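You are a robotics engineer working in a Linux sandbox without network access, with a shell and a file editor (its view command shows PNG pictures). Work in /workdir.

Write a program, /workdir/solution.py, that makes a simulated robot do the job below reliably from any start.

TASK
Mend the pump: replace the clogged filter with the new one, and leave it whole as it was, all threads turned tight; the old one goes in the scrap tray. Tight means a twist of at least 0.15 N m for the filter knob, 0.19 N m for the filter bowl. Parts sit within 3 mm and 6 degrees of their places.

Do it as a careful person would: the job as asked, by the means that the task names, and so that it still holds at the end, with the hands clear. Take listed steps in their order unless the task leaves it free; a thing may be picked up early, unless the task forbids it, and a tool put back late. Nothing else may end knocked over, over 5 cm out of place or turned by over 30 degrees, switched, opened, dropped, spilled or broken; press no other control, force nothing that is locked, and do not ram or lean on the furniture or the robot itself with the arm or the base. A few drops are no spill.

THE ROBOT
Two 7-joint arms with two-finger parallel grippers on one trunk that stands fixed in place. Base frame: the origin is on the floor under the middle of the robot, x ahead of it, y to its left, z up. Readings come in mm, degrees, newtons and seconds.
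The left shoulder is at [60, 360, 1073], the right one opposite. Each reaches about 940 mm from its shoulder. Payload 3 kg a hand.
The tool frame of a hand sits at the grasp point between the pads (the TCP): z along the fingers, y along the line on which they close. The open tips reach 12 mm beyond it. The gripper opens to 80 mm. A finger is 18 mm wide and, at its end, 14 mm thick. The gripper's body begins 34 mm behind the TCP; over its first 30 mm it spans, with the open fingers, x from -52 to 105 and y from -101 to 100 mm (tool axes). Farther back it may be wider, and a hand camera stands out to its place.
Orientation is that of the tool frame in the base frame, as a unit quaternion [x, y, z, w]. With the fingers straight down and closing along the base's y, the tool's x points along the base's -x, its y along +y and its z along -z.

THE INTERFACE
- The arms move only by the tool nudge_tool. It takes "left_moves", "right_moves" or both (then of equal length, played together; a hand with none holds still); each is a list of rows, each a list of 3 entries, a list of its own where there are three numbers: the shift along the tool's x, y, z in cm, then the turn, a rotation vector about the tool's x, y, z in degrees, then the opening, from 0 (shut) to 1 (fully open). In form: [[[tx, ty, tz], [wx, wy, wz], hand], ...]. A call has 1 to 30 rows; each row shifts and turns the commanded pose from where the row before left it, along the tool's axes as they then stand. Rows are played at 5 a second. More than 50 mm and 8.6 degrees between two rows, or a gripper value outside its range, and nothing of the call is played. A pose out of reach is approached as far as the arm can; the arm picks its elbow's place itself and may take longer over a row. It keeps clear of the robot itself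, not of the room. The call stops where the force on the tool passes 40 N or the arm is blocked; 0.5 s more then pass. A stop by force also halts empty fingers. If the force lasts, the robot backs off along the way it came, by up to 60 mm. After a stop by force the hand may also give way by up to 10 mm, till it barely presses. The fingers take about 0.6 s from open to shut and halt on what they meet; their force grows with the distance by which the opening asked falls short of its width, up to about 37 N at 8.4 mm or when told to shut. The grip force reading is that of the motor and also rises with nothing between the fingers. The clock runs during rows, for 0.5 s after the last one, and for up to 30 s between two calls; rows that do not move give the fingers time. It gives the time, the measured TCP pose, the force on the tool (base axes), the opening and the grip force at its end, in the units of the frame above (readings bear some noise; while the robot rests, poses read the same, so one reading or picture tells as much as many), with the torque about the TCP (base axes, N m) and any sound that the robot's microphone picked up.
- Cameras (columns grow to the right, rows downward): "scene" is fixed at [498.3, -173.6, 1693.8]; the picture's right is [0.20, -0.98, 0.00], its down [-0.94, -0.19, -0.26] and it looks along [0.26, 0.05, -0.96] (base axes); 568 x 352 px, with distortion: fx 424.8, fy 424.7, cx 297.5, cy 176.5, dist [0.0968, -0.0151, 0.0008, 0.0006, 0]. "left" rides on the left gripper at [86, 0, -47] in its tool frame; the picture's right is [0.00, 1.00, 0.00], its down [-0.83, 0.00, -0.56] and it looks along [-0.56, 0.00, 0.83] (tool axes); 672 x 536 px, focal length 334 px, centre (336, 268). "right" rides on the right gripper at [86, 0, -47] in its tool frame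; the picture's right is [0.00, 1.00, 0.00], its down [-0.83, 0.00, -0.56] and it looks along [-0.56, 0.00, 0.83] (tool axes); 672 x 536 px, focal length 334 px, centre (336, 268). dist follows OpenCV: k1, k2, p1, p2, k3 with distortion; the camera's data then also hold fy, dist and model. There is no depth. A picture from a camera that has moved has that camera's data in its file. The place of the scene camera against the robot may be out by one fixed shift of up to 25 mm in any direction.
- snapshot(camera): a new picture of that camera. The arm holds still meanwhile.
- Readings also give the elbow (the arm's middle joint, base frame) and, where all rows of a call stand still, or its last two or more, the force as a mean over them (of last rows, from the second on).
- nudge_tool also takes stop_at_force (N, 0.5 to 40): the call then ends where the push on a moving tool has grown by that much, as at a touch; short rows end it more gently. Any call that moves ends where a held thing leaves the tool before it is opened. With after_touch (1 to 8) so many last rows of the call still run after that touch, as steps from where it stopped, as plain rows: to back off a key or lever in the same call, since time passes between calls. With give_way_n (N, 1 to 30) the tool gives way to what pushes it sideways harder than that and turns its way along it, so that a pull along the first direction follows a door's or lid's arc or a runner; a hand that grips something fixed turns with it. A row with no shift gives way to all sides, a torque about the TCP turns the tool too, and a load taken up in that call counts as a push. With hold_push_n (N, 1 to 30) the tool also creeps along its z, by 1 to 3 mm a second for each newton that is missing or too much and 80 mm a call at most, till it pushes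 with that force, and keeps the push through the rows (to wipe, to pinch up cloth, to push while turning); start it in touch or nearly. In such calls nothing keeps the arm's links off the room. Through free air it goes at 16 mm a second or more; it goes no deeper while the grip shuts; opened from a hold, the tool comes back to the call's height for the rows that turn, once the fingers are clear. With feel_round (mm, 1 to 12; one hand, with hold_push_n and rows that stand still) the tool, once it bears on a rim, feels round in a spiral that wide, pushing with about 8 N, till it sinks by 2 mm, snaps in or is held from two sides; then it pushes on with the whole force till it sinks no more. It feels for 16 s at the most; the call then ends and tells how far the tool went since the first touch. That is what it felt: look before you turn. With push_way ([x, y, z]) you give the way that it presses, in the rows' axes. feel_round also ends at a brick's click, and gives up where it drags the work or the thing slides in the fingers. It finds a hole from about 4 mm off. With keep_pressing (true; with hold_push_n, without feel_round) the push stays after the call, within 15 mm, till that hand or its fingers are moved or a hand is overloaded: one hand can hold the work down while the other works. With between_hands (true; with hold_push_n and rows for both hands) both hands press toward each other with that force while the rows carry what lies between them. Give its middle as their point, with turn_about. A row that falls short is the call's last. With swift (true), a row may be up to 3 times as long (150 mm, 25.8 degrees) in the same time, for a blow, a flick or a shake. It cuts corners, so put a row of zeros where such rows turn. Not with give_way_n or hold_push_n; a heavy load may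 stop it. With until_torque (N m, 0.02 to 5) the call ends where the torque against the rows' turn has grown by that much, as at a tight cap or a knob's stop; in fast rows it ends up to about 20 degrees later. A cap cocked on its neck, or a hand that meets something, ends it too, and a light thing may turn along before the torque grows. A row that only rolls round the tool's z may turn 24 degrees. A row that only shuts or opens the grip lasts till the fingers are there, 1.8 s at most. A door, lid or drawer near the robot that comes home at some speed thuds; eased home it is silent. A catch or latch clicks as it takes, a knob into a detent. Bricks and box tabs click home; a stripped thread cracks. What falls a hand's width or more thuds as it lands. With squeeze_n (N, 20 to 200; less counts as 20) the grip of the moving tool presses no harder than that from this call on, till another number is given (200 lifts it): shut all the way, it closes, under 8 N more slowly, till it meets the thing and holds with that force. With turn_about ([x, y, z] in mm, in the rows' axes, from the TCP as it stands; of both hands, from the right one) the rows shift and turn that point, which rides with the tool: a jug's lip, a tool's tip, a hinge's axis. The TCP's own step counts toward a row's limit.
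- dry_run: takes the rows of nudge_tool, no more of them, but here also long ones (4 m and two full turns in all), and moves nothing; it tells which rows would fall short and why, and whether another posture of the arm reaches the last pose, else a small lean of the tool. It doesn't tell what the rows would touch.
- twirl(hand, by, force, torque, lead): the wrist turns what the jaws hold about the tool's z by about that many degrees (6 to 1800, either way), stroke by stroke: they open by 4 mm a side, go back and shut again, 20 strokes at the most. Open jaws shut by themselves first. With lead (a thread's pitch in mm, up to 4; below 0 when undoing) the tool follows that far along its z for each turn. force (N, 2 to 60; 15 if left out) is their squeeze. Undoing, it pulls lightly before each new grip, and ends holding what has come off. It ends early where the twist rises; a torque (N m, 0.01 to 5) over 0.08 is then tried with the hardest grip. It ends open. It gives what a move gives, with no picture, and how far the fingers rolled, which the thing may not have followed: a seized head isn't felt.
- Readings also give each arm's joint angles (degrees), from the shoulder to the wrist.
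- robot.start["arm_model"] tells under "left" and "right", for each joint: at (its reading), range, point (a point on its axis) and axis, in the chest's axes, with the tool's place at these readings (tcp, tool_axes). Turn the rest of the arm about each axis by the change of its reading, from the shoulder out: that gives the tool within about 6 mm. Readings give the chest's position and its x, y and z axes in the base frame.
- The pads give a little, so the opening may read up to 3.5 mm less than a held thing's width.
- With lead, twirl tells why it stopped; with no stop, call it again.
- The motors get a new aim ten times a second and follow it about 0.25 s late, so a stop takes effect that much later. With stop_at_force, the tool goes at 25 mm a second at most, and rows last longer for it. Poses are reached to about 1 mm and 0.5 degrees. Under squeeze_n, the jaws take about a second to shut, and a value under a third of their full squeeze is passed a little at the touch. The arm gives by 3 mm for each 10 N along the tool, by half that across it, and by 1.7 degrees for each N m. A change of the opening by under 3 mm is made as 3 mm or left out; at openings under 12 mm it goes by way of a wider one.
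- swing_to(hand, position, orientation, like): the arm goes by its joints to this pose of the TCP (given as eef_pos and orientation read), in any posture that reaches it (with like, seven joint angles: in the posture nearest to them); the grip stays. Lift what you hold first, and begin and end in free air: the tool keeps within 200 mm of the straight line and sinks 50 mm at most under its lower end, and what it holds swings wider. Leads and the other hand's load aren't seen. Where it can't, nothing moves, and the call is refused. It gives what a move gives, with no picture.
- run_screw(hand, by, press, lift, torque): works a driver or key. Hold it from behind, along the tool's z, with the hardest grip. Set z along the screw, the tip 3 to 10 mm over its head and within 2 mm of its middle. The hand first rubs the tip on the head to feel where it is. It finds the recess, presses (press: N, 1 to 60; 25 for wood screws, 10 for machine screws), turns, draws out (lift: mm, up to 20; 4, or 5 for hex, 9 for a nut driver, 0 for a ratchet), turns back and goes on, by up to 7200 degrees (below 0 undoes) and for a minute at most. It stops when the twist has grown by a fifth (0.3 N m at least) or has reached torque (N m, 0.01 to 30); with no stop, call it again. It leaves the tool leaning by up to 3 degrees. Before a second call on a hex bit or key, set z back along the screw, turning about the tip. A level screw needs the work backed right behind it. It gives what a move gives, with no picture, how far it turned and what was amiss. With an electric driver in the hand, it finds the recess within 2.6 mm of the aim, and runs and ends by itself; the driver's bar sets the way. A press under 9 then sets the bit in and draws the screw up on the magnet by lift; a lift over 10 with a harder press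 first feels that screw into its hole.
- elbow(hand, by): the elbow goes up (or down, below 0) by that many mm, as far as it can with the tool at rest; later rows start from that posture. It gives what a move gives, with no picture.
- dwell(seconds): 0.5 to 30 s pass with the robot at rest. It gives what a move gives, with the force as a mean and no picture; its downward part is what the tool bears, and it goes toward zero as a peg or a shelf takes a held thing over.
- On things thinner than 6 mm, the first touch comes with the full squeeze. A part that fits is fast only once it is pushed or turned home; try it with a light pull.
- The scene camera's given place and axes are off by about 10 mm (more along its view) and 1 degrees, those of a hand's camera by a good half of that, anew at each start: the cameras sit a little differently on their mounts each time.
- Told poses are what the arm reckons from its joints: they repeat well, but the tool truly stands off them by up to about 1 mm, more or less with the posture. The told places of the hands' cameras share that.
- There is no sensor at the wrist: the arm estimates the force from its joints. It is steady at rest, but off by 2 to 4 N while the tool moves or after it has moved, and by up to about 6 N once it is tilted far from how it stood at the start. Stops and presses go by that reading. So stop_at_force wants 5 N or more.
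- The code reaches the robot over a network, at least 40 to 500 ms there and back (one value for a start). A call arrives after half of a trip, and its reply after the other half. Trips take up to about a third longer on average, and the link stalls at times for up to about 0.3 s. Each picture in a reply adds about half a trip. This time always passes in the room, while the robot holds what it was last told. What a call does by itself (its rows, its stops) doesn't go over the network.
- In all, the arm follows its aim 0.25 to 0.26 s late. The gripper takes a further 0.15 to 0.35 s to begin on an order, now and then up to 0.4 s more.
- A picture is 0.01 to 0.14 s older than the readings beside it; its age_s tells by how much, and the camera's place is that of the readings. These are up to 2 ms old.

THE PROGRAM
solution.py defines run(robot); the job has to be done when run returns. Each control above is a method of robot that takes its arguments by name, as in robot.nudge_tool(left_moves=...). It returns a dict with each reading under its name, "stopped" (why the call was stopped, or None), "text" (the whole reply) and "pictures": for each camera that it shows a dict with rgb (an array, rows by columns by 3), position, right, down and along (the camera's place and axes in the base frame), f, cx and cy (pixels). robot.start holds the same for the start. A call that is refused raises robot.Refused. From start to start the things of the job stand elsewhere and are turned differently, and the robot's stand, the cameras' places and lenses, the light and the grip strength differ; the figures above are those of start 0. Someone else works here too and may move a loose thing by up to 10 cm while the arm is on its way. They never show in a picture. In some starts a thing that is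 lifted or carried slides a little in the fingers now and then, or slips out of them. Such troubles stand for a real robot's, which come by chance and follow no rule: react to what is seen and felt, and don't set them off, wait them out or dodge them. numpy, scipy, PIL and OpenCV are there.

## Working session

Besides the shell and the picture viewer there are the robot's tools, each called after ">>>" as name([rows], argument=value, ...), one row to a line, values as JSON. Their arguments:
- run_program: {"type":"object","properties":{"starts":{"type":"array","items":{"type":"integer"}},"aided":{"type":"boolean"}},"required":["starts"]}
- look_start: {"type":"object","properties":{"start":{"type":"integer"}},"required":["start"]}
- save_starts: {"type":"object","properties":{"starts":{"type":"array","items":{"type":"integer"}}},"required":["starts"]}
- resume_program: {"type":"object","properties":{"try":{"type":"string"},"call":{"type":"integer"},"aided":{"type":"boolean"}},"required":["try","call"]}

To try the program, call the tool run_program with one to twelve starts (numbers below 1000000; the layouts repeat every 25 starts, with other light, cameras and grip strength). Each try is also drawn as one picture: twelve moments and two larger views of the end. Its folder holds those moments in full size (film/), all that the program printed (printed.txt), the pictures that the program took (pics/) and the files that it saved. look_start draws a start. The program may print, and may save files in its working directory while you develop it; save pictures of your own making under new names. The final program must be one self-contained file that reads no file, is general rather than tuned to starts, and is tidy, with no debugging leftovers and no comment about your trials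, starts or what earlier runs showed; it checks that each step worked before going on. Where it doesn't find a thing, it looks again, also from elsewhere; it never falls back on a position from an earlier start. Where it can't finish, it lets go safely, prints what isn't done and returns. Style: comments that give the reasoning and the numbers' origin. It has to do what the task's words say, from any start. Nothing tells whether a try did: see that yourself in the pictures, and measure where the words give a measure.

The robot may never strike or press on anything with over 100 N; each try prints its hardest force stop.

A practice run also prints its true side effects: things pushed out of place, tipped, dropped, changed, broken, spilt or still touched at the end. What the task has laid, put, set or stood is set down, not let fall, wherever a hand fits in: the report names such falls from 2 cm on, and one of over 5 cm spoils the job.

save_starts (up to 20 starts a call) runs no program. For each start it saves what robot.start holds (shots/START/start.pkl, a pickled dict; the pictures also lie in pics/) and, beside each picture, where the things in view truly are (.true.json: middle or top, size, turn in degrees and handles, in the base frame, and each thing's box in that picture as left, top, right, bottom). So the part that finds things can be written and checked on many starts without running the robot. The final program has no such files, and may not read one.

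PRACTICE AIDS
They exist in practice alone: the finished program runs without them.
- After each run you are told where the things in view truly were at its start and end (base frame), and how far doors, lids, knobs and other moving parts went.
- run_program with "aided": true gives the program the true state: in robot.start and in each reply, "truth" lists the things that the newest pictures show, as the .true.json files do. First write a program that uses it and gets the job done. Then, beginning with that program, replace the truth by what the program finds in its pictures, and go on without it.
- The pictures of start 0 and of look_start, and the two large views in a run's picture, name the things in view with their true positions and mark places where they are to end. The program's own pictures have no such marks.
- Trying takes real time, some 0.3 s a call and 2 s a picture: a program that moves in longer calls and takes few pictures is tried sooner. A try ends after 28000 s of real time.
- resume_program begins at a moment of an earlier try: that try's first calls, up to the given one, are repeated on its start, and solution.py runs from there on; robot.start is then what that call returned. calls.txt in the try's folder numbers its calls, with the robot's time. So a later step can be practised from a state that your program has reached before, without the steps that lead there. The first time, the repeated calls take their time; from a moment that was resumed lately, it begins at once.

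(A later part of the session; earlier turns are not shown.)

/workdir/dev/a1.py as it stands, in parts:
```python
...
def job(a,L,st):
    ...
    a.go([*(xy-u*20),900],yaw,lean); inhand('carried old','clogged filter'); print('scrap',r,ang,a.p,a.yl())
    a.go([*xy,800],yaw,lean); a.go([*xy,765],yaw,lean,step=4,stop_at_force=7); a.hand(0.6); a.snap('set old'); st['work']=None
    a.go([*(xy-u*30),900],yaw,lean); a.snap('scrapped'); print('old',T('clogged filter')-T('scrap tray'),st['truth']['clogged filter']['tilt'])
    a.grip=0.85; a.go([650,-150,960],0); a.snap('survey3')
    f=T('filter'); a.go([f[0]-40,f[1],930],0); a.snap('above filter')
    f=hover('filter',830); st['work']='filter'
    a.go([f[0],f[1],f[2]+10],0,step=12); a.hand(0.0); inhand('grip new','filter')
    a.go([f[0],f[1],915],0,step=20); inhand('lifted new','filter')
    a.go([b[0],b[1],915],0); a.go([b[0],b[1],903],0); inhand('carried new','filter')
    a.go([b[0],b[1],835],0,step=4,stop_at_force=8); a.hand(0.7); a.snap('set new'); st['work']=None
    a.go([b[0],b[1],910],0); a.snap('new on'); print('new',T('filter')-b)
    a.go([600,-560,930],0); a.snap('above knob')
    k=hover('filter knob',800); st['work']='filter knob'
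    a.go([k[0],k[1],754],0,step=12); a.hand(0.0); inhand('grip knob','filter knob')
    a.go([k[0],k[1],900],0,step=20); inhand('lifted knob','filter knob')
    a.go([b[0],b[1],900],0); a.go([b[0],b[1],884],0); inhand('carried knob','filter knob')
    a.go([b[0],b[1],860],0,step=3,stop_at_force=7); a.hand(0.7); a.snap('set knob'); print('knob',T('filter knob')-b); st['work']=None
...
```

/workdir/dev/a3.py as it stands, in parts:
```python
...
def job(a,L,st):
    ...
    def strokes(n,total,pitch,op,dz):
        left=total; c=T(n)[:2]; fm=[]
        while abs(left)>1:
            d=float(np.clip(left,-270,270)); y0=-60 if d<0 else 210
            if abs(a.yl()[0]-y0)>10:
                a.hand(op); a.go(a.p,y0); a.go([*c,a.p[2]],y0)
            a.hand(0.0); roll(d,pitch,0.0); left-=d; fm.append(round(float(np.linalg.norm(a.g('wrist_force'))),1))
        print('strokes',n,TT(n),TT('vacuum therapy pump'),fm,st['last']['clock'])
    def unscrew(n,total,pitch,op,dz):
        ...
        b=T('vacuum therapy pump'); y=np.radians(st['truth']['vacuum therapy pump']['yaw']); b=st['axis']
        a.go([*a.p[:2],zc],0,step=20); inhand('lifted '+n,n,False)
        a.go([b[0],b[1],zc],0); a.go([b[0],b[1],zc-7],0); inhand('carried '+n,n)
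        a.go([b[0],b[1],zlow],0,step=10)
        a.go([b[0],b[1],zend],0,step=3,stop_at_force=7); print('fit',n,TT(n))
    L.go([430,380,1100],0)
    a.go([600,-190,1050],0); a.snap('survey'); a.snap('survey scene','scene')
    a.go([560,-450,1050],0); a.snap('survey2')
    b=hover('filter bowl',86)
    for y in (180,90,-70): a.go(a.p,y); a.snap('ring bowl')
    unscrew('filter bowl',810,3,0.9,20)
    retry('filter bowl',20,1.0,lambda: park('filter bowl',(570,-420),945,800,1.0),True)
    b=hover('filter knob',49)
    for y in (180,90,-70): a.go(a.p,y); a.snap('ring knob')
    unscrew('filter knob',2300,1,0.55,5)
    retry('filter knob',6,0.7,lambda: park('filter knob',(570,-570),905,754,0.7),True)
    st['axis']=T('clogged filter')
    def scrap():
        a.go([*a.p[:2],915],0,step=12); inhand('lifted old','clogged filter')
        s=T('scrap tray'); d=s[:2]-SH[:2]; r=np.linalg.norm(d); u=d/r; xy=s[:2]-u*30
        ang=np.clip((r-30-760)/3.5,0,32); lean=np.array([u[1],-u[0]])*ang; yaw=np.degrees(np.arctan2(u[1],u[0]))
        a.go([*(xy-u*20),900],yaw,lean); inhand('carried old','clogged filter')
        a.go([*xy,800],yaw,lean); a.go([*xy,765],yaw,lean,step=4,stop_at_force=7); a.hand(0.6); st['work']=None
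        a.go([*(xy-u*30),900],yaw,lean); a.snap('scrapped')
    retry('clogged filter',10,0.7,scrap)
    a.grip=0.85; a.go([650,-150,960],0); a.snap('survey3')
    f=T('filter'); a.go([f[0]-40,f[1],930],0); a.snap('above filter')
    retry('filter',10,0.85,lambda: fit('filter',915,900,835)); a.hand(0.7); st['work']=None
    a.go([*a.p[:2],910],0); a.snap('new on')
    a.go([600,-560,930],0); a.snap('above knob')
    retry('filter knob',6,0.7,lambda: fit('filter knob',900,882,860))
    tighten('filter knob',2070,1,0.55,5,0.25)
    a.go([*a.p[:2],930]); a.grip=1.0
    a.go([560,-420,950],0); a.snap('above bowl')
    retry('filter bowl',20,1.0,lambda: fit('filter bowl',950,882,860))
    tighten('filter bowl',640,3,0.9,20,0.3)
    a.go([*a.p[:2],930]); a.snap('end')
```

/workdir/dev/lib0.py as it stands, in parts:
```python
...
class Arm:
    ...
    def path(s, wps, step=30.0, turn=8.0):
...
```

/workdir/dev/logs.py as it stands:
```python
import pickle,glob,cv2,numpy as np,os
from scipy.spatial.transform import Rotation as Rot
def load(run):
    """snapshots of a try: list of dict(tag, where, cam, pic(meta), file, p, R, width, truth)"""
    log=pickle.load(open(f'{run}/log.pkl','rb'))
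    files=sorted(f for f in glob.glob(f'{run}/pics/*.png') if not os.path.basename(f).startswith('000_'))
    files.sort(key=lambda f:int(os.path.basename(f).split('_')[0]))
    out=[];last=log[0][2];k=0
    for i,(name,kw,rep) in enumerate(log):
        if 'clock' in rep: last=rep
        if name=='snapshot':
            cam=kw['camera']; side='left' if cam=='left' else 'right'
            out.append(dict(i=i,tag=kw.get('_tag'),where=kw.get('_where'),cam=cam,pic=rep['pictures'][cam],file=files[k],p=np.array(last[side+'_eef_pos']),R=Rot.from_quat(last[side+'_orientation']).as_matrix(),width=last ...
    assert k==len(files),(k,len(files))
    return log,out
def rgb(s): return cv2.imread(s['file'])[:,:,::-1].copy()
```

View /tmp/m.png

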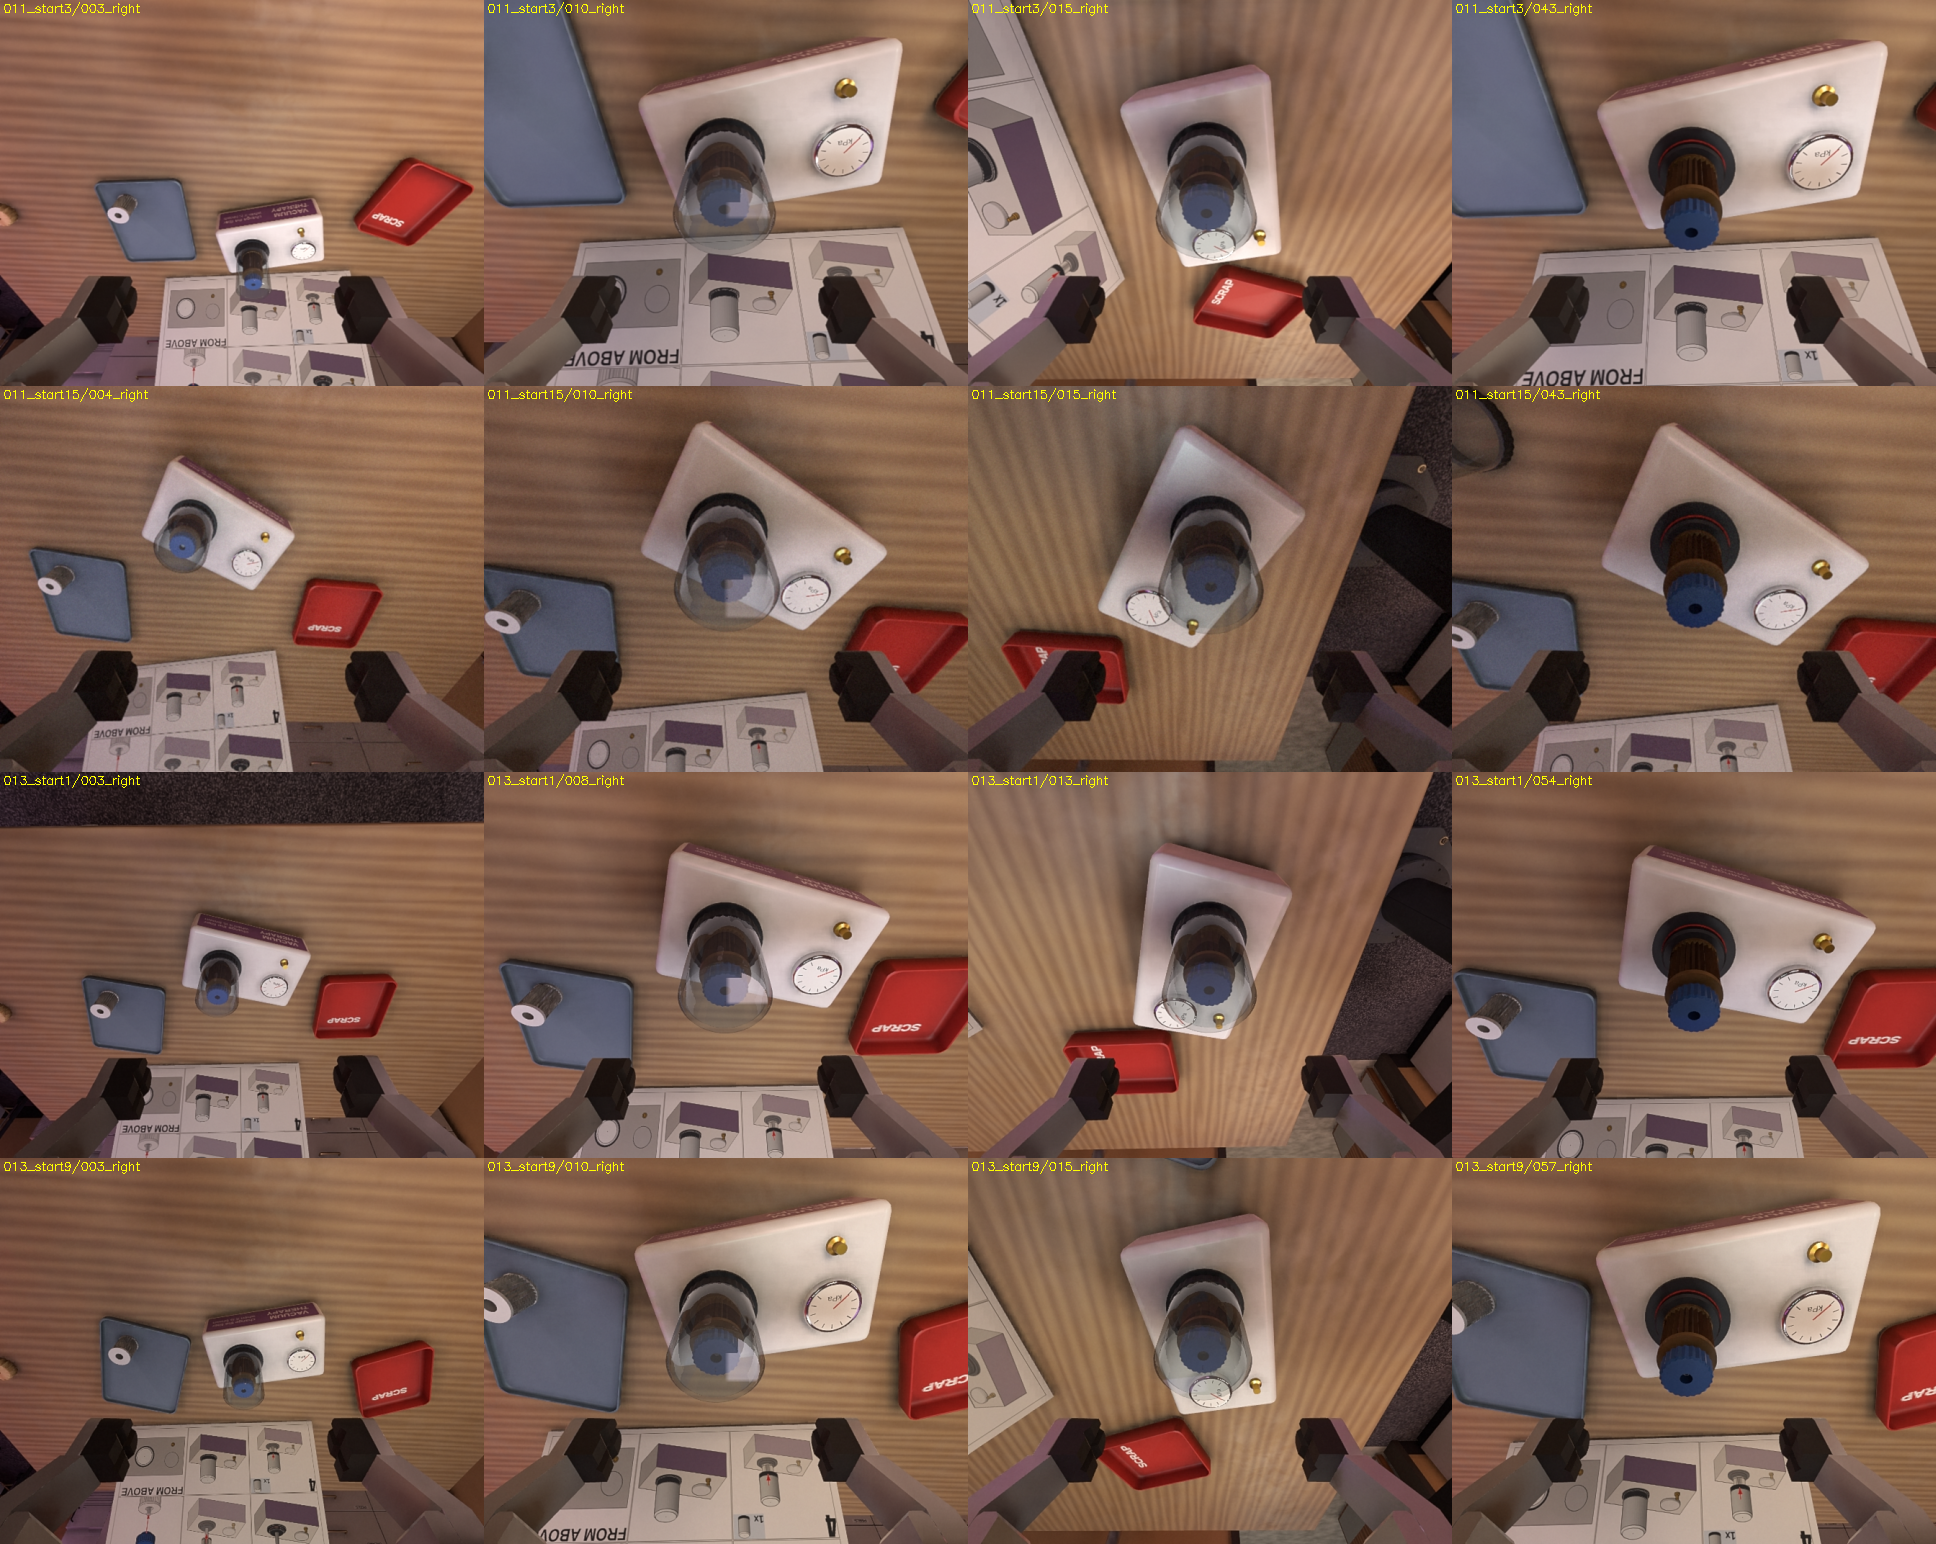

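```bash
cd /workdir && cat > dev/vis.py <<'EOF'
import numpy as np, cv2
from scipy.optimize import least_squares
from scipy.spatial.transform import Rotation as Rot
UP=np.array([0,0,1.0])
def unit(v): 
    v=np.asarray(v,float); return v/np.maximum(np.linalg.norm(v,axis=-1,keepdims=True),1e-9)
class View:
    def __init__(s,pic,rgb,mount):
        s.rgb=cv2.GaussianBlur(rgb.astype(np.float32),(0,0),0.8)
        s.p0=np.array(pic['position'],float); s.R0=Rot.from_matrix(np.array([pic['right'],pic['down'],pic['along']]).T).as_matrix()
        s.f=pic['f']; s.c=np.array([pic['cx'],pic['cy']]); s.mount=mount
    def pose(s,m=None):
        m=s.mount if m is None else m
        return s.p0+s.R0@m[:3], s.R0@Rot.from_rotvec(m[3:],degrees=True).as_matrix()
    def project(s,P,m=None):
        p,R=s.pose(m); q=(P-p)@R
        return s.c+s.f*q[...,:2]/np.maximum(q[...,2:],1)
    def at(s,uv,img=None):
        img=s.rgb if img is None else img
        sh=uv.shape[:-1]; m=uv.reshape(-1,2).astype(np.float32); n=len(m); pad=(-n)%1000
        m=np.vstack([m,np.zeros((pad,2),np.float32)]).reshape(-1,1000,2)
        return cv2.remap(img,m,None,cv2.INTER_LINEAR,borderMode=cv2.BORDER_REPLICATE).reshape(n+pad,-1)[:n].reshape(*sh,-1)
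def circle(c,r,n=48,a0=0,a1=360):
    a=np.radians(np.linspace(a0,a1,n,endpoint=False)); d=np.c_[np.cos(a),np.sin(a),0*a]
    return c+r*d,d
def edges(v,P,out,w,W):
    uv=v.project(P); t=unit(v.project(P+0.1*np.cross(UP,out))-uv); nrm=np.c_[t[:,1],-t[:,0]]
    nrm*=np.sign(np.sum(nrm*(v.project(P+0.1*out)-uv),1))[:,None]
    s=np.arange(-W-1,W+1.01,0.5)
    prof=v.at(uv[:,None]+s[None,:,None]*nrm[:,None])@np.array(w,float)
    g=prof[:,:-4]-prof[:,4:]; s=s[2:-2]
    k=np.clip(g.argmax(1),1,len(s)-2); i=np.arange(len(k)); a,b,c=g[i,k-1],g[i,k],g[i,k+1]
    d=s[k]+0.5*np.clip(0.5*(a-c)/np.minimum(a-2*b+c,-1e-6),-1,1)
    return uv+d[:,None]*nrm,nrm,b
EOF
cat > dev/cal0.py <<'EOF'
import sys; sys.path.insert(0,'dev')
from logs import *; from vis import *
import pickle
res={}
for run in ['runs/011_start3','runs/011_start15','runs/013_start1','runs/013_start9']:
    S=load(run)[1]; m=np.zeros(6)
    items=[]
    for s in S:
        if s['cam']!='right': continue
        v=View(s['pic'],rgb(s),m); T=s['truth']
        if s['tag'] in('survey','survey2','above filter','hover filter','hover filter bowl','hover filter knob','ring knob','ring bowl','survey3') and 'filter' in T and T['filter']['centre'][2]<770:
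            c=np.array(T['filter']['centre'])+[0,0,20]; uv=v.project(c)
            if 30<uv[0]<640 and 30<uv[1]<370: items.append((v,c,5.7,(-1/3,)*3,s['tag'],0))
        if s['tag'] in('hover filter knob','ring knob') :
            c=np.array(T['filter knob']['centre'])+[0,0,7.7]; items.append((v,c,3.1,(0,0,-1),s['tag'],1))
    # coarse: brute force shift per item
    obs=[]
    for v,c,r,w,tag,k in items:
        P,d=circle(c,r,24); uv=v.project(P); uvo=v.project(c+(r*1.7)*d); uvi=v.project(c+(r*0.4)*d)
        g=np.mgrid[-30:31,-30:31].reshape(2,-1).T
        sc=np.percentile(((v.at(uvi[None]+g[:,None])-v.at(uvo[None]+g[:,None]))@np.array(w,float)),20,axis=1)
        obs.append(v.project(c)+g[sc.argmax()])
    f=lambda x: np.concatenate([it[0].project(it[1],x)-o for it,o in zip(items,obs)]+[x/[5,5,5,.6,.6,.6]*0.5])
    r=least_squares(f,m,loss='soft_l1'); m[:]=r.x
    rad=np.array([5.7,3.1])
    for W in (3,2):
        E=[edges(v,*circle(c,rad[k],24),w,W) for v,c,r,w,tag,k in items]
        f=lambda x: np.concatenate([np.sum((v.project(circle(c,x[6+k],24)[0],x[:6])-e[0])*e[1],1) for (v,c,r,w,tag,k),e in zip(items,E)]+[x[:6]/[5,5,5,.6,.6,.6]])
        r=least_squares(f,np.r_[m,rad],loss='soft_l1'); m[:]=r.x[:6]; rad=r.x[6:]
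    print(run,len(items),np.round(m,2),rad,np.std(r.fun)); res[run]=m.copy()
pickle.dump(res,open('dev/mounts.pkl','wb'))
# side profiles
out=[]
for run,tag,name,zb in [('runs/011_start3','at bowl','filter bowl',806),('runs/011_start3','parked filter bowl','filter bowl',740),('runs/011_start3','hover filter knob','filter knob',806),('runs/011_start3','new on','filter',806),('runs/011_start3','lifted old','filter bowl',806)]:
    S=load(run)[1]; s=[s for s in S if s['tag']==tag][0]; v=View(s['pic'],rgb(s),res[run])
    c=np.array(s['truth'][name]['centre']) if tag!='lifted old' else np.array([838.,-171,0]); c[2]=zb
    e=unit(np.cross(UP,c-v.pose()[0]))
    rr,zz=np.meshgrid(np.arange(-40,40,.2),np.arange(100,-30,-.2))
    im=v.at(v.project(c+rr[...,None]*e+zz[...,None]*UP))
    im=np.ascontiguousarray((255*(im/255)**0.6).astype(np.uint8)[:,:,::-1])
    for r in range(-40,41,10):
        for z in range(-30,101,10): cv2.circle(im,(int((r+40)*5),int((100-z)*5)),1,(0,255,0) if z and r else (0,0,255),-1)
    out.append(im)
cv2.imwrite('/tmp/m.png',np.hstack(out))
EOF
python3 dev/cal0.py
```

```text
runs/011_start3 10 [ 2.31  1.71  3.06  0.12 -0.07 -0.13] [5.82356406 3.09369773] 0.9562413859773765
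runs/011_start15 10 [ 0.05 10.45  6.12  0.07 -0.03 -0.02] [5.79706468 3.14798849] 0.8712324154942247
runs/013_start1 12 [-0.47 -5.04 -8.97  0.05  0.54  0.63] [5.89829659 3.20373111] 0.8482602321675444
runs/013_start9 10 [ 3.45  5.83 -1.73 -0.38  0.48 -0.07] [5.9174224  3.17745534] 0.8001822502174472
```

View /tmp/m.png

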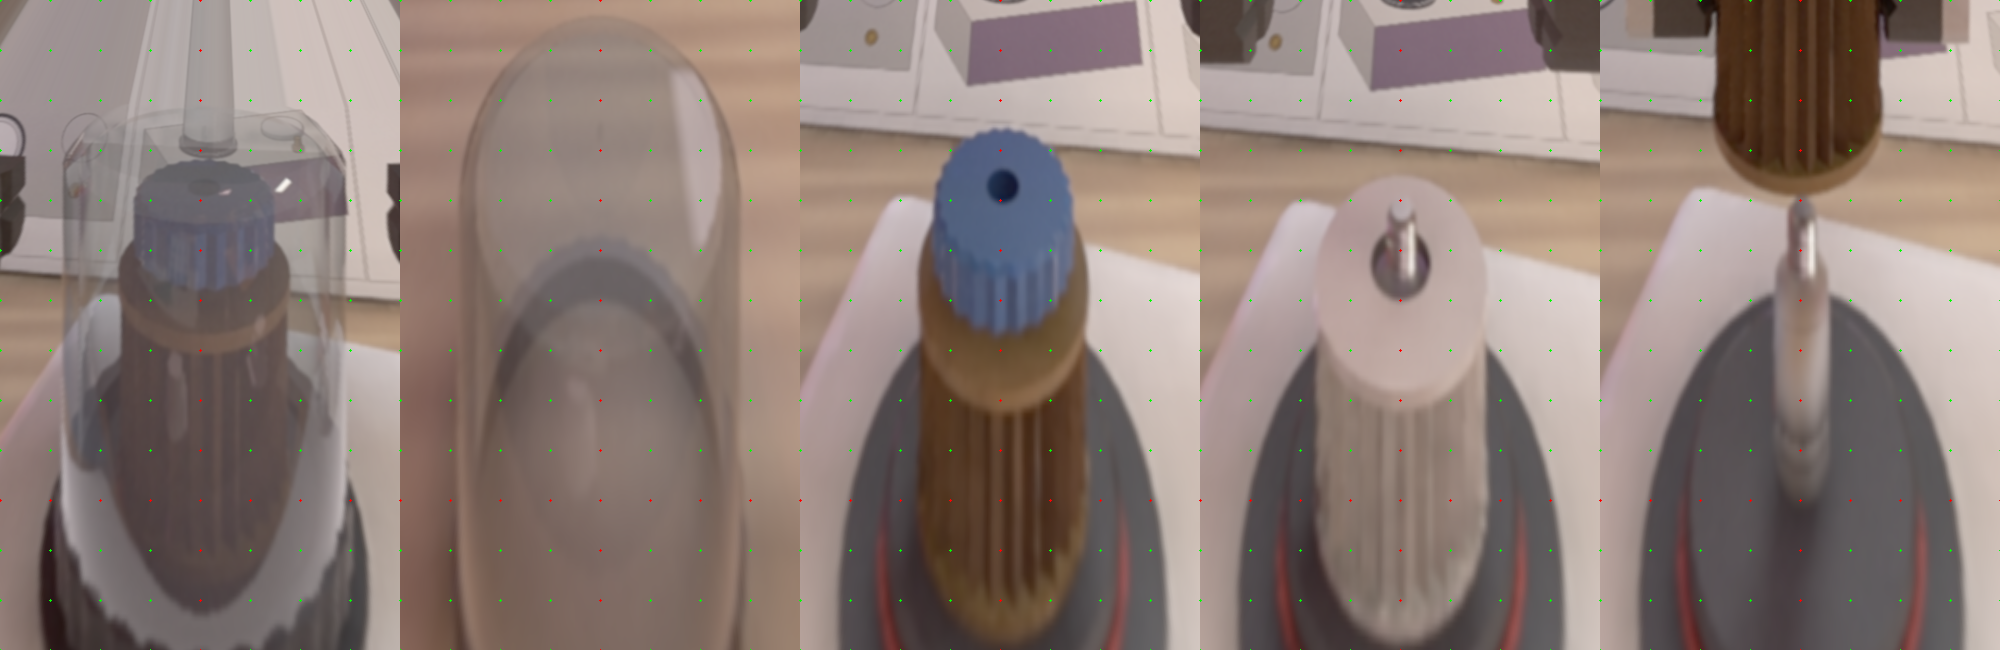

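```bash
cd /workdir && cat > dev/p_vis.py <<'EOF'
import numpy as np, cv2
from collections import namedtuple
from scipy.optimize import least_squares
from scipy.spatial.transform import Rotation as Rot

UP = np.array([0.0, 0.0, 1.0])
DARK = (-1/3, -1/3, -1/3); PALE = (1/3, 1/3, 1/3); BLUE = (-1.0, 0.0, 0.6); ANY = (0.0, 0.0, 0.0)
Curve = namedtuple("Curve", "kind radius low high key count")
Pose = namedtuple("Pose", "foot axis")

def unit(v):
    v = np.asarray(v, float)
    return v / np.maximum(np.linalg.norm(v, axis=-1, keepdims=True), 1e-9)

def dot(a, b):
    return np.sum(a * b, axis=-1)

class View:
    def __init__(self, picture, mount, tcp, tool, width):
        self.rgb = picture["rgb"].astype(np.float32)
        self.told_place = np.array(picture["position"], float)
        self.told_axes = Rot.from_matrix(np.array([picture[k] for k in ("right", "down", "along")]).T).as_matrix()
        self.f, self.centre = picture["f"], np.array([picture["cx"], picture["cy"]])
        self.mount, self.tcp, self.tool, self.width = mount, tcp, tool, width
        self.blurs = {}

    @property
    def eye(self):
        return self.told_place + self.told_axes @ self.mount[:3]

    @property
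    def axes(self):
        return self.told_axes @ Rot.from_rotvec(self.mount[3:], degrees=True).as_matrix()

    def project(self, points):
        q = (points - self.eye) @ self.axes
        return self.centre + self.f * q[..., :2] / np.maximum(q[..., 2:], 1.0)

    def scale(self, point):
        return self.f / max((point - self.eye) @ self.axes[:, 2], 30.0)

    def colours(self, pixels, blur=0.8):
        blur = round(blur, 1)
        if blur not in self.blurs:
            self.blurs[blur] = cv2.GaussianBlur(self.rgb, (0, 0), blur)
        flat = pixels.reshape(-1, 2).astype(np.float32)
        grid = np.pad(flat, ((0, -len(flat) % 1000), (0, 0))).reshape(-1, 1000, 2)
        found = cv2.remap(self.blurs[blur], grid, None, cv2.INTER_LINEAR, borderMode=cv2.BORDER_REPLICATE)
        return found.reshape(-1, 3)[:len(flat)].reshape(*pixels.shape[:-1], 3)

    def clear(self, pixels):
        mask = np.zeros(self.rgb.shape[:2], np.uint8)
        mask[4:-4, 4:-4] = 1
        for side in (-1, 1):
            for box in FINGER:
                corners = np.array([[x * dx, side * (self.width / 2 + y), z] for dx, y, z in box for x in (-1, 1)])
                hull = cv2.convexHull(self.project(self.tcp + corners @ self.tool.T).astype(np.int32))
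                cv2.fillConvexPoly(mask, hull, 0)
        u = np.clip(pixels[..., 0], 0, mask.shape[1] - 1).astype(int)
        v = np.clip(pixels[..., 1], 0, mask.shape[0] - 1).astype(int)
        return mask[v, u] > 0

FINGER = [[(10, -1, 13), (10, 15, 13), (10, -1, -11), (10, 18, -11)],
          [(10, 3, -10), (10, 20, 0), (13, 12, -45), (13, 38, -45)]]

def contour(shape, foot, axis, eye):
    foot, axis = np.broadcast_arrays(np.atleast_2d(foot), np.atleast_2d(axis))
    height = dot(eye - foot, axis)[:, None]
    across = eye - foot - height * axis
    e1 = unit(across + 1e-6)[:, None]
    e2 = np.cross(axis[:, None], e1)
    away = np.linalg.norm(across, axis=1)[:, None]
    out = []
    for c in shape:
        t = (np.arange(c.count) + 0.5) / c.count * 2 - 1
        graze = np.arccos(np.minimum(c.radius / np.maximum(away, 1e-6), 1))
        near, far = graze * t, np.pi + (np.pi - graze) * t
        top = height > (c.low + c.high) / 2
        facing = (height > c.high + 3) | (height < c.low - 3)
        shown, lean = np.ones_like(top), 0.0
        if c.kind == "low":
            angle, z, lean = np.where(height < c.low, far, near), c.low, -1.0
        elif c.kind == "high":
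            angle, z, lean = np.where(height > c.high, far, near), c.high, 1.0
        elif c.kind == "side":
            angle, z, shown = graze * np.sign(t), c.low + np.abs(t) * (c.high - c.low), away > 1.2 * c.radius
        elif c.kind == "lip":
            angle, z, shown, lean = near, np.where(top, c.high, c.low), facing, np.where(top, -1.0, 1.0)
        else:
            angle, z, shown = np.pi * t + 0 * graze, np.where(top, c.high, c.low), facing
        radial = np.cos(angle)[..., None] * e1 + np.sin(angle)[..., None] * e2
        ones = np.ones(angle.shape)
        points = foot[:, None] + c.radius * radial + (z * ones)[..., None] * axis[:, None]
        along = axis[:, None] * ones[..., None] if c.kind == "side" else np.cross(axis[:, None], radial)
        out.append((points, along, radial + (lean * ones)[..., None] * axis[:, None], shown & (ones > 0)))
    keys = np.concatenate([np.tile(c.key, (c.count, 1)) for c in shape])
    return [np.concatenate(part, axis=1) for part in zip(*out)] + [keys]

def drawn(view, shape, foot, axis):
    points, along, outward, shown, keys = contour(shape, foot, axis, view.eye)
    pixels = view.project(points)
    normals = unit(view.project(points + 0.2 * along) - pixels)[..., ::-1] * [1, -1]
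    normals *= np.sign(dot(normals, view.project(points + 0.2 * outward) - pixels))[..., None]
    return points, pixels, normals, shown & view.clear(pixels), keys

def step(difference, keys):
    return np.where(keys.any(-1), dot(difference, keys), np.sqrt(np.mean(difference ** 2, axis=-1)))

def match(view, shape, foot, axis, slack):
    _, pixels, normals, shown, keys = drawn(view, shape, foot, axis)
    inner, outer = (view.colours(pixels + s * (1 + slack) * normals, 0.5 + slack / 2) for s in (-1, 1))
    contrast = step(inner - outer, keys) / ((inner + outer).mean(-1) / 2 + 25)
    return np.sum(np.clip(contrast / 0.25, -0.5, 1) * shown, axis=1) / np.maximum(shown.sum(1), 0.6 * len(keys))

def edges(view, shape, pose, reach):
    points, pixels, normals, shown, keys = drawn(view, shape, pose.foot, pose.axis)
    shown = shown[0]
    points, pixels, normals, keys = points[0, shown], pixels[0, shown], normals[0, shown], keys[shown]
    s = np.arange(-reach - 1.5, reach + 1.6, 0.5)
    line = pixels[:, None] + s[:, None] * normals[:, None]
    beside = normals[:, None, ::-1] * [1, -1]
    profile = sum(view.colours(line + k * beside) for k in (-1, 0, 1)) / 3
    rise = step(profile[:, :-4] - profile[:, 4:], keys[:, None]) / (profile.mean((1, 2))[:, None] + 25)
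    s = s[2:-2]
    peak = (rise[:, 1:-1] >= rise[:, :-2]) & (rise[:, 1:-1] > rise[:, 2:])
    merit = np.where(peak, rise[:, 1:-1], 0) * np.exp(-0.5 * (s[1:-1] / reach) ** 2)
    i, k = np.arange(len(points)), merit.argmax(1) + 1
    a, b, c = rise[i, k - 1], rise[i, k], rise[i, k + 1]
    shift = s[k] + 0.25 * np.clip((a - c) / np.minimum(a - 2 * b + c, -1e-6), -1, 1)
    weight = np.clip((np.where(peak[i, k - 1], b, 0) - 0.03) / 0.1, 0, 1)
    return points, pixels + shift[:, None] * normals, normals, weight, np.flatnonzero(shown)
EOF
cat > dev/shapes0.py <<'EOF'
from p_vis import *
def outline(r,lo,hi,key,arc,side): return [Curve('low',r,lo,hi,key,arc),Curve('high',r,lo,hi,key,arc),Curve('side',r,lo,hi,key,side)]
KNOB=outline(13.6,0,15.3,BLUE,24,8)+[Curve('bore',3.15,0,15.3,(0,0,-1),12)]
NEW=outline(17,0,40,ANY,24,16)+[Curve('lip',17,0,40,PALE,16),Curve('bore',5.85,0,40,DARK,16)]
OLD=outline(17,0,40,ANY,24,16)+[Curve('bore',5.85,0,40,DARK,16)]
BOWL=[Curve('low',27.5,0,8,DARK,40),Curve('high',27.5,0,8,DARK,24),Curve('side',27,10,70,ANY,20),Curve('high',26,10,74,ANY,24)]
FLANGE=[Curve('low',31,0,5,DARK,48)]
EOF
cat > dev/cal1.py <<'EOF'
import sys; sys.path.insert(0,'dev')
from logs import *; from shapes0 import *
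import pickle
M=pickle.load(open('dev/mounts.pkl','rb'))
def view(s,m): return View(dict(s['pic'],rgb=rgb(s)),m,s['p'],s['R'],s['width'])
H={'filter':20,'clogged filter':20,'filter knob':7.5,'filter bowl':37.6}
def draw(v,items,crop=150):
    im=np.ascontiguousarray((255*(v.rgb/255)**0.7).astype(np.uint8)[:,:,::-1])
    m=v.clear(np.mgrid[0:536,0:672][::-1].transpose(1,2,0)); im[(~m)&(cv2.dilate(m.astype(np.uint8),np.ones((3,3)))>0)]=(255,255,0)
    im=cv2.resize(im,None,fx=2,fy=2,interpolation=cv2.INTER_CUBIC); us=[]
    for shape,pose in items:
        P,q,n,w,idx=edges(v,shape,pose,4); u=v.project(P); us.append(u)
        for a,b,ww in zip(u,q,w):
            cv2.circle(im,tuple(np.round(a*2+0.5).astype(int)),1,(0,255,0),-1)
            if ww>0.3: cv2.circle(im,tuple(np.round(b*2+.5).astype(int)),1,(0,0,255),-1)
    us=np.vstack(us); c=((us.min(0)+us.max(0))).astype(int); im=cv2.copyMakeBorder(im,300,300,300,300,0); c+=300
    return im[c[1]-280:c[1]+280,c[0]-240:c[0]+240]
if __name__=='__main__':
  out=[]
  for run,tag,parts in [('runs/013_start1','ring bowl','FK'),('runs/011_start15','ring knob','FK'),('runs/013_start1','parked filter bowl','B'),('runs/011_start15','lifted filter bowl','BF'),('runs/013_start9','carried filter knob','K'),('runs/011_start15','carried new','NF'),('runs/011_start15','hover filter','N'),('runs/011_start3','hover clogged filter','OF')]:
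    s=[s for s in load(run)[1] if s['tag']==tag][-1]; v=view(s,M[run]); T=s['truth']; items=[]
    for p in parts:
        if p=='F':
            t=T['vacuum therapy pump']; y=np.radians(t['yaw']); items.append((FLANGE,Pose(np.array(t['centre'])+[36*np.cos(y),36*np.sin(y),-2],UP)))
        else:
            n,sh={'K':('filter knob',KNOB),'B':('filter bowl',BOWL),'N':('filter',NEW),'O':('clogged filter',OLD)}[p]
            items.append((sh,Pose(np.array(T[n]['centre'])-UP*H[n],UP)))
    out.append(draw(v,items))
  cv2.imwrite('/tmp/m.png',np.vstack([np.hstack(out[:4]),np.hstack(out[4:])]))
EOF
python3 dev/cal1.py
```

```text
(no output)
```

View /tmp/m.png

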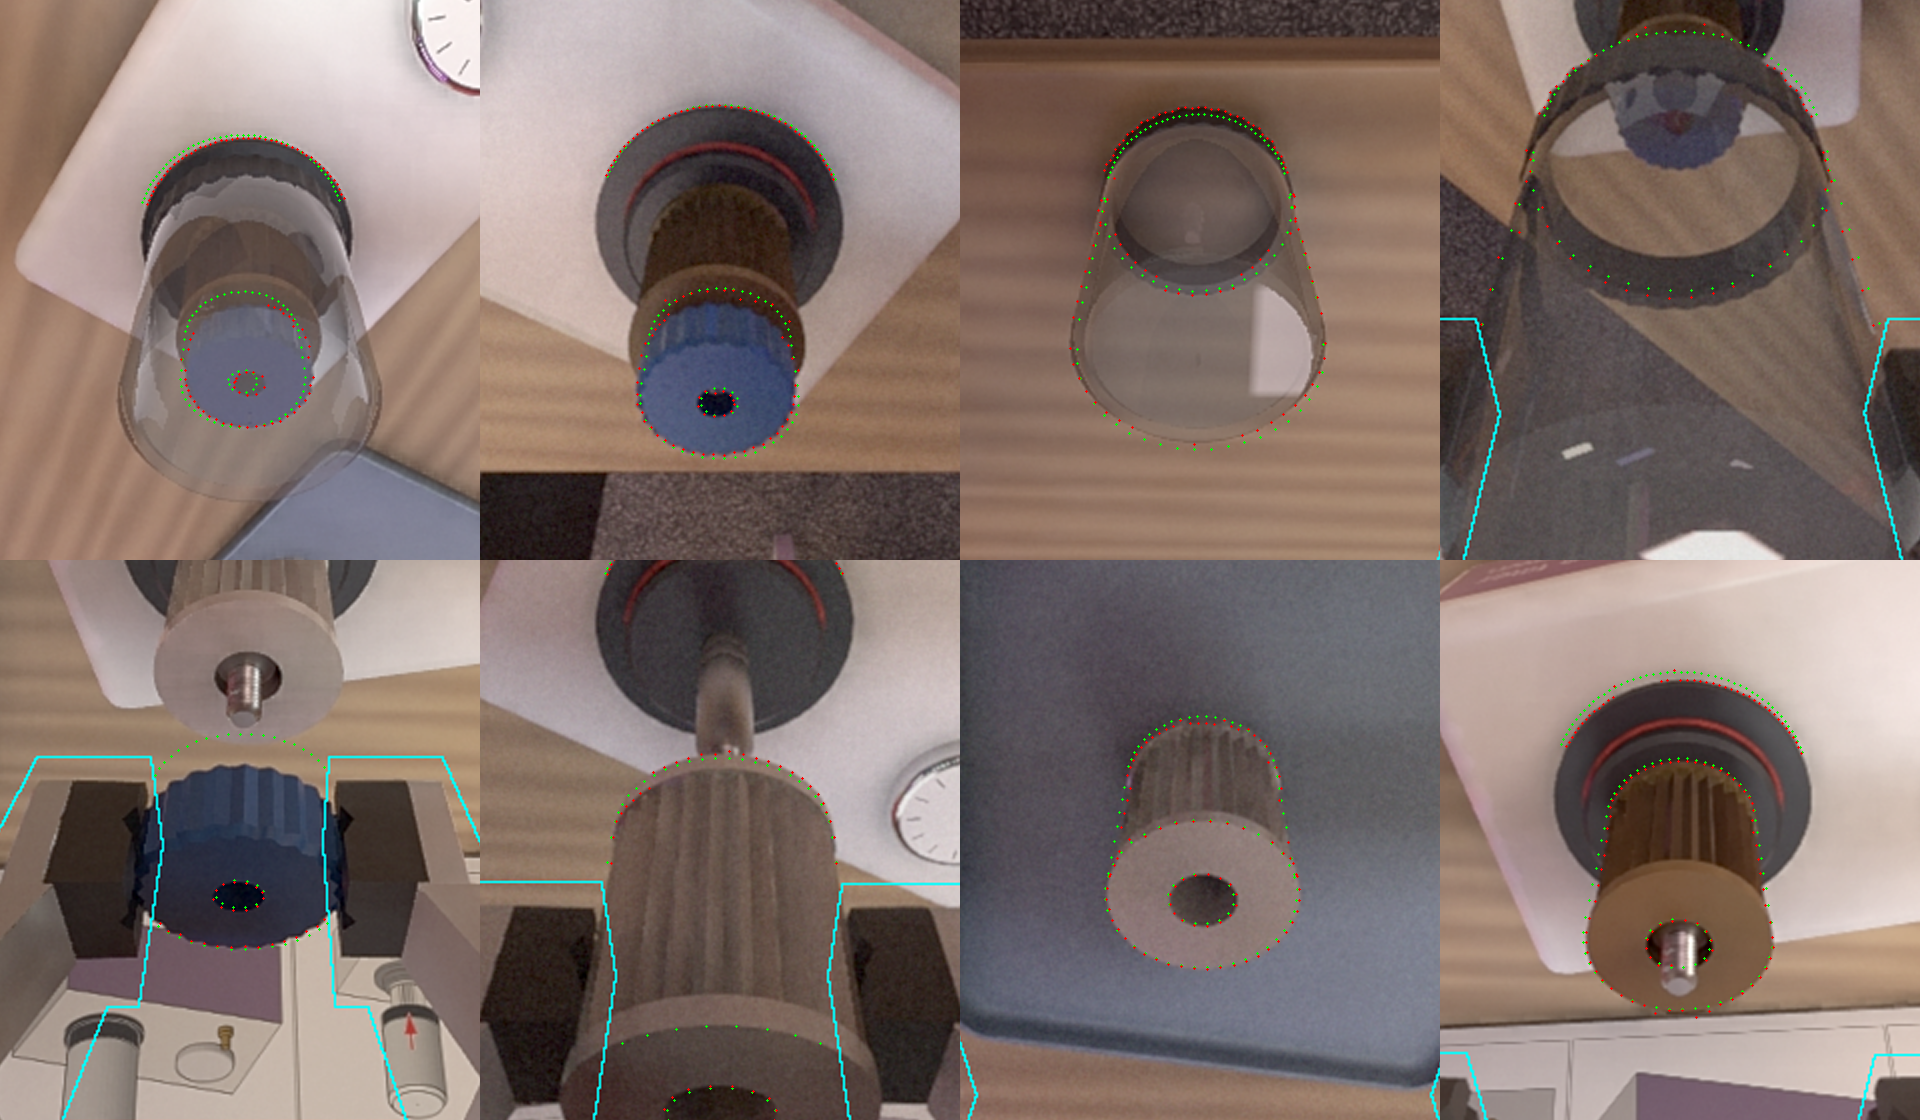

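```bash
cd /workdir && cat > dev/cal2.py <<'EOF'
import sys; sys.path.insert(0,'dev')
from cal1 import *
from scipy.sparse import lil_matrix
names='kr klo khi kb fr fb br bhi bhr gr gtr gtz flr flz'.split()
c0=np.array([13.6,4,15.3,3.15,17,5.85,28.5,9,28,27,26,73,31,0.])
def shapes(c):
    kr,klo,khi,kb,fr,fb,br,bhi,bhr,gr,gtr,gtz,flr,flz=c
    return {'K':outline(kr,klo,khi,BLUE,24,8)+[Curve('bore',kb,klo,khi,(0,0,-1),12)],
     'N':outline(fr,0,40,ANY,24,16)+[Curve('lip',fr,0,40,PALE,16),Curve('bore',fb,0,40,DARK,16)],
     'O':outline(fr,0,40,ANY,24,16),
     'B':[Curve('low',br,0,bhi,DARK,40),Curve('high',bhr,0,bhi,DARK,24),Curve('side',gr,12,68,ANY,20),Curve('high',gtr,10,gtz,ANY,24)],
     'F':[Curve('low',flr,flz,5,DARK,40)]}
use={'ring bowl':'FK','hover filter bowl':'FK','ring knob':'FKO','hover filter knob':'FKO','parked filter bowl':'B','low filter bowl':'B','carried filter bowl':'B','parked filter knob':'K','carried filter knob':'K','low filter knob':'K','hover filter':'N','above filter':'N','new on':'FN','carried new':'N','carried filter':'N','hover clogged filter':'FO','above bowl':'B','survey':'N'}
for run in M:
    obs=[]; m=M[run].copy(); c=c0.copy()
    for s in load(run)[1]:
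        if s['cam']!='right' or s['tag'] not in use: continue
        v=view(s,m); T=s['truth']; ps=use[s['tag']]
        if s['tag']=='hover filter knob' and T['filter knob']['centre'][2]<800: ps='K'
        if s['tag']=='hover filter bowl' and T['filter bowl']['centre'][2]<800: ps='B'
        it=[]
        for p in ps:
            if p=='F':
                n=[k for k in('clogged filter','filter') if k in T and abs(T[k]['centre'][2]-834)<1]
                if n: it.append((p,np.array(T[n[0]]['centre'])-34*UP))
            else:
                n={'K':'filter knob','B':'filter bowl','N':'filter','O':'clogged filter'}[p]
                if n in T and T[n]['tilt']<1.5: it.append((p,np.array(T[n]['centre'])-UP*H[n]))
        if it: obs.append((v,it))
    d=np.zeros((len(obs),3))
    for W in (6,4,2.5):
        sh=shapes(c); E=[[edges(v,sh[p],Pose(f+d[i],UP),W) for p,f in it] for i,(v,it) in enumerate(obs)]
        def fun(x,rows=None):
            m[:]=x[:6]; sh=shapes(x[6:20]); dd=x[20:].reshape(-1,3); r=[]
            for i,(v,it) in enumerate(obs):
                for (p,f),(P,q,n,w,idx) in zip(it,E[i]):
                    r.append(w*dot(v.project(contour(sh[p],f+dd[i],UP,v.eye)[0][0][idx])-q,n))
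                    if rows is not None: rows+= [i]*len(w)
            return np.concatenate(r+[x[20:]/0.4*1.5,x[:6]/[5,5,5,.6,.6,.6]])
        x0=np.r_[m,c,d.ravel()]; rows=[]; n=len(fun(x0,rows)); J=lil_matrix((n,len(x0))); J[:,:20]=1
        for k in range(3): J[np.arange(len(rows)),20+3*np.array(rows)+k]=1
        J[len(rows)+np.arange(d.size),20+np.arange(d.size)]=1
        r=least_squares(fun,x0,jac_sparsity=J,loss='soft_l1',f_scale=0.7,max_nfev=15,x_scale='jac'); fun(r.x); c=r.x[6:20]; d=r.x[20:].reshape(-1,3)
    print(run,len(obs),np.round(m,2),'d rms',np.round(d.std(0),2),'res',np.median(abs(r.fun)).round(2)); print('  ',dict(zip(names,np.round(c,2).tolist()))); M[run]=m.copy()
pickle.dump(M,open('dev/mounts.pkl','wb'))
EOF
time python3 dev/cal2.py
```

```text
runs/011_start3 23 [ 2.21  1.22  2.97 -0.   -0.01  0.02] d rms [0.37 0.51 0.2 ] res 0.31
   {'kr': 13.42, 'klo': 4.87, 'khi': 14.49, 'kb': 3.09, 'fr': 16.75, 'fb': 5.96, 'br': 27.21, 'bhi': 11.53, 'bhr': 24.49, 'gr': 26.73, 'gtr': 26.49, 'gtz': 72.43, 'flr': 30.51, 'flz': 2.41}
runs/011_start15 24 [ 0.38 10.78  7.47  0.07 -0.17  0.09] d rms [0.33 0.34 0.49] res 0.32
   {'kr': 13.37, 'klo': 4.71, 'khi': 14.55, 'kb': 3.17, 'fr': 16.68, 'fb': 5.88, 'br': 27.3, 'bhi': 12.58, 'bhr': 25.72, 'gr': 26.68, 'gtr': 26.74, 'gtz': 71.89, 'flr': 30.49, 'flz': 2.19}
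runs/013_start1 23 [ 0.78 -4.81 -6.55 -0.01  0.19  0.81] d rms [0.8  0.52 0.45] res 0.31
   {'kr': 13.47, 'klo': 4.4, 'khi': 14.23, 'kb': 3.16, 'fr': 16.75, 'fb': 6.0, 'br': 27.61, 'bhi': 13.52, 'bhr': 25.98, 'gr': 26.96, 'gtr': 26.72, 'gtz': 72.03, 'flr': 30.7, 'flz': 1.67}
runs/013_start9 22 [ 3.42  6.26 -0.73 -0.25  0.49 -0.07] d rms [0.3  0.31 0.21] res 0.29
   {'kr': 13.44, 'klo': 5.03, 'khi': 14.67, 'kb': 3.17, 'fr': 16.72, 'fb': 5.97, 'br': 27.38, 'bhi': 11.0, 'bhr': 24.73, 'gr': 26.76, 'gtr': 26.58, 'gtz': 72.3, 'flr': 30.61, 'flz': 2.34}
real	0m28.943s
user	0m28.798s
sys	0m0.272s
```

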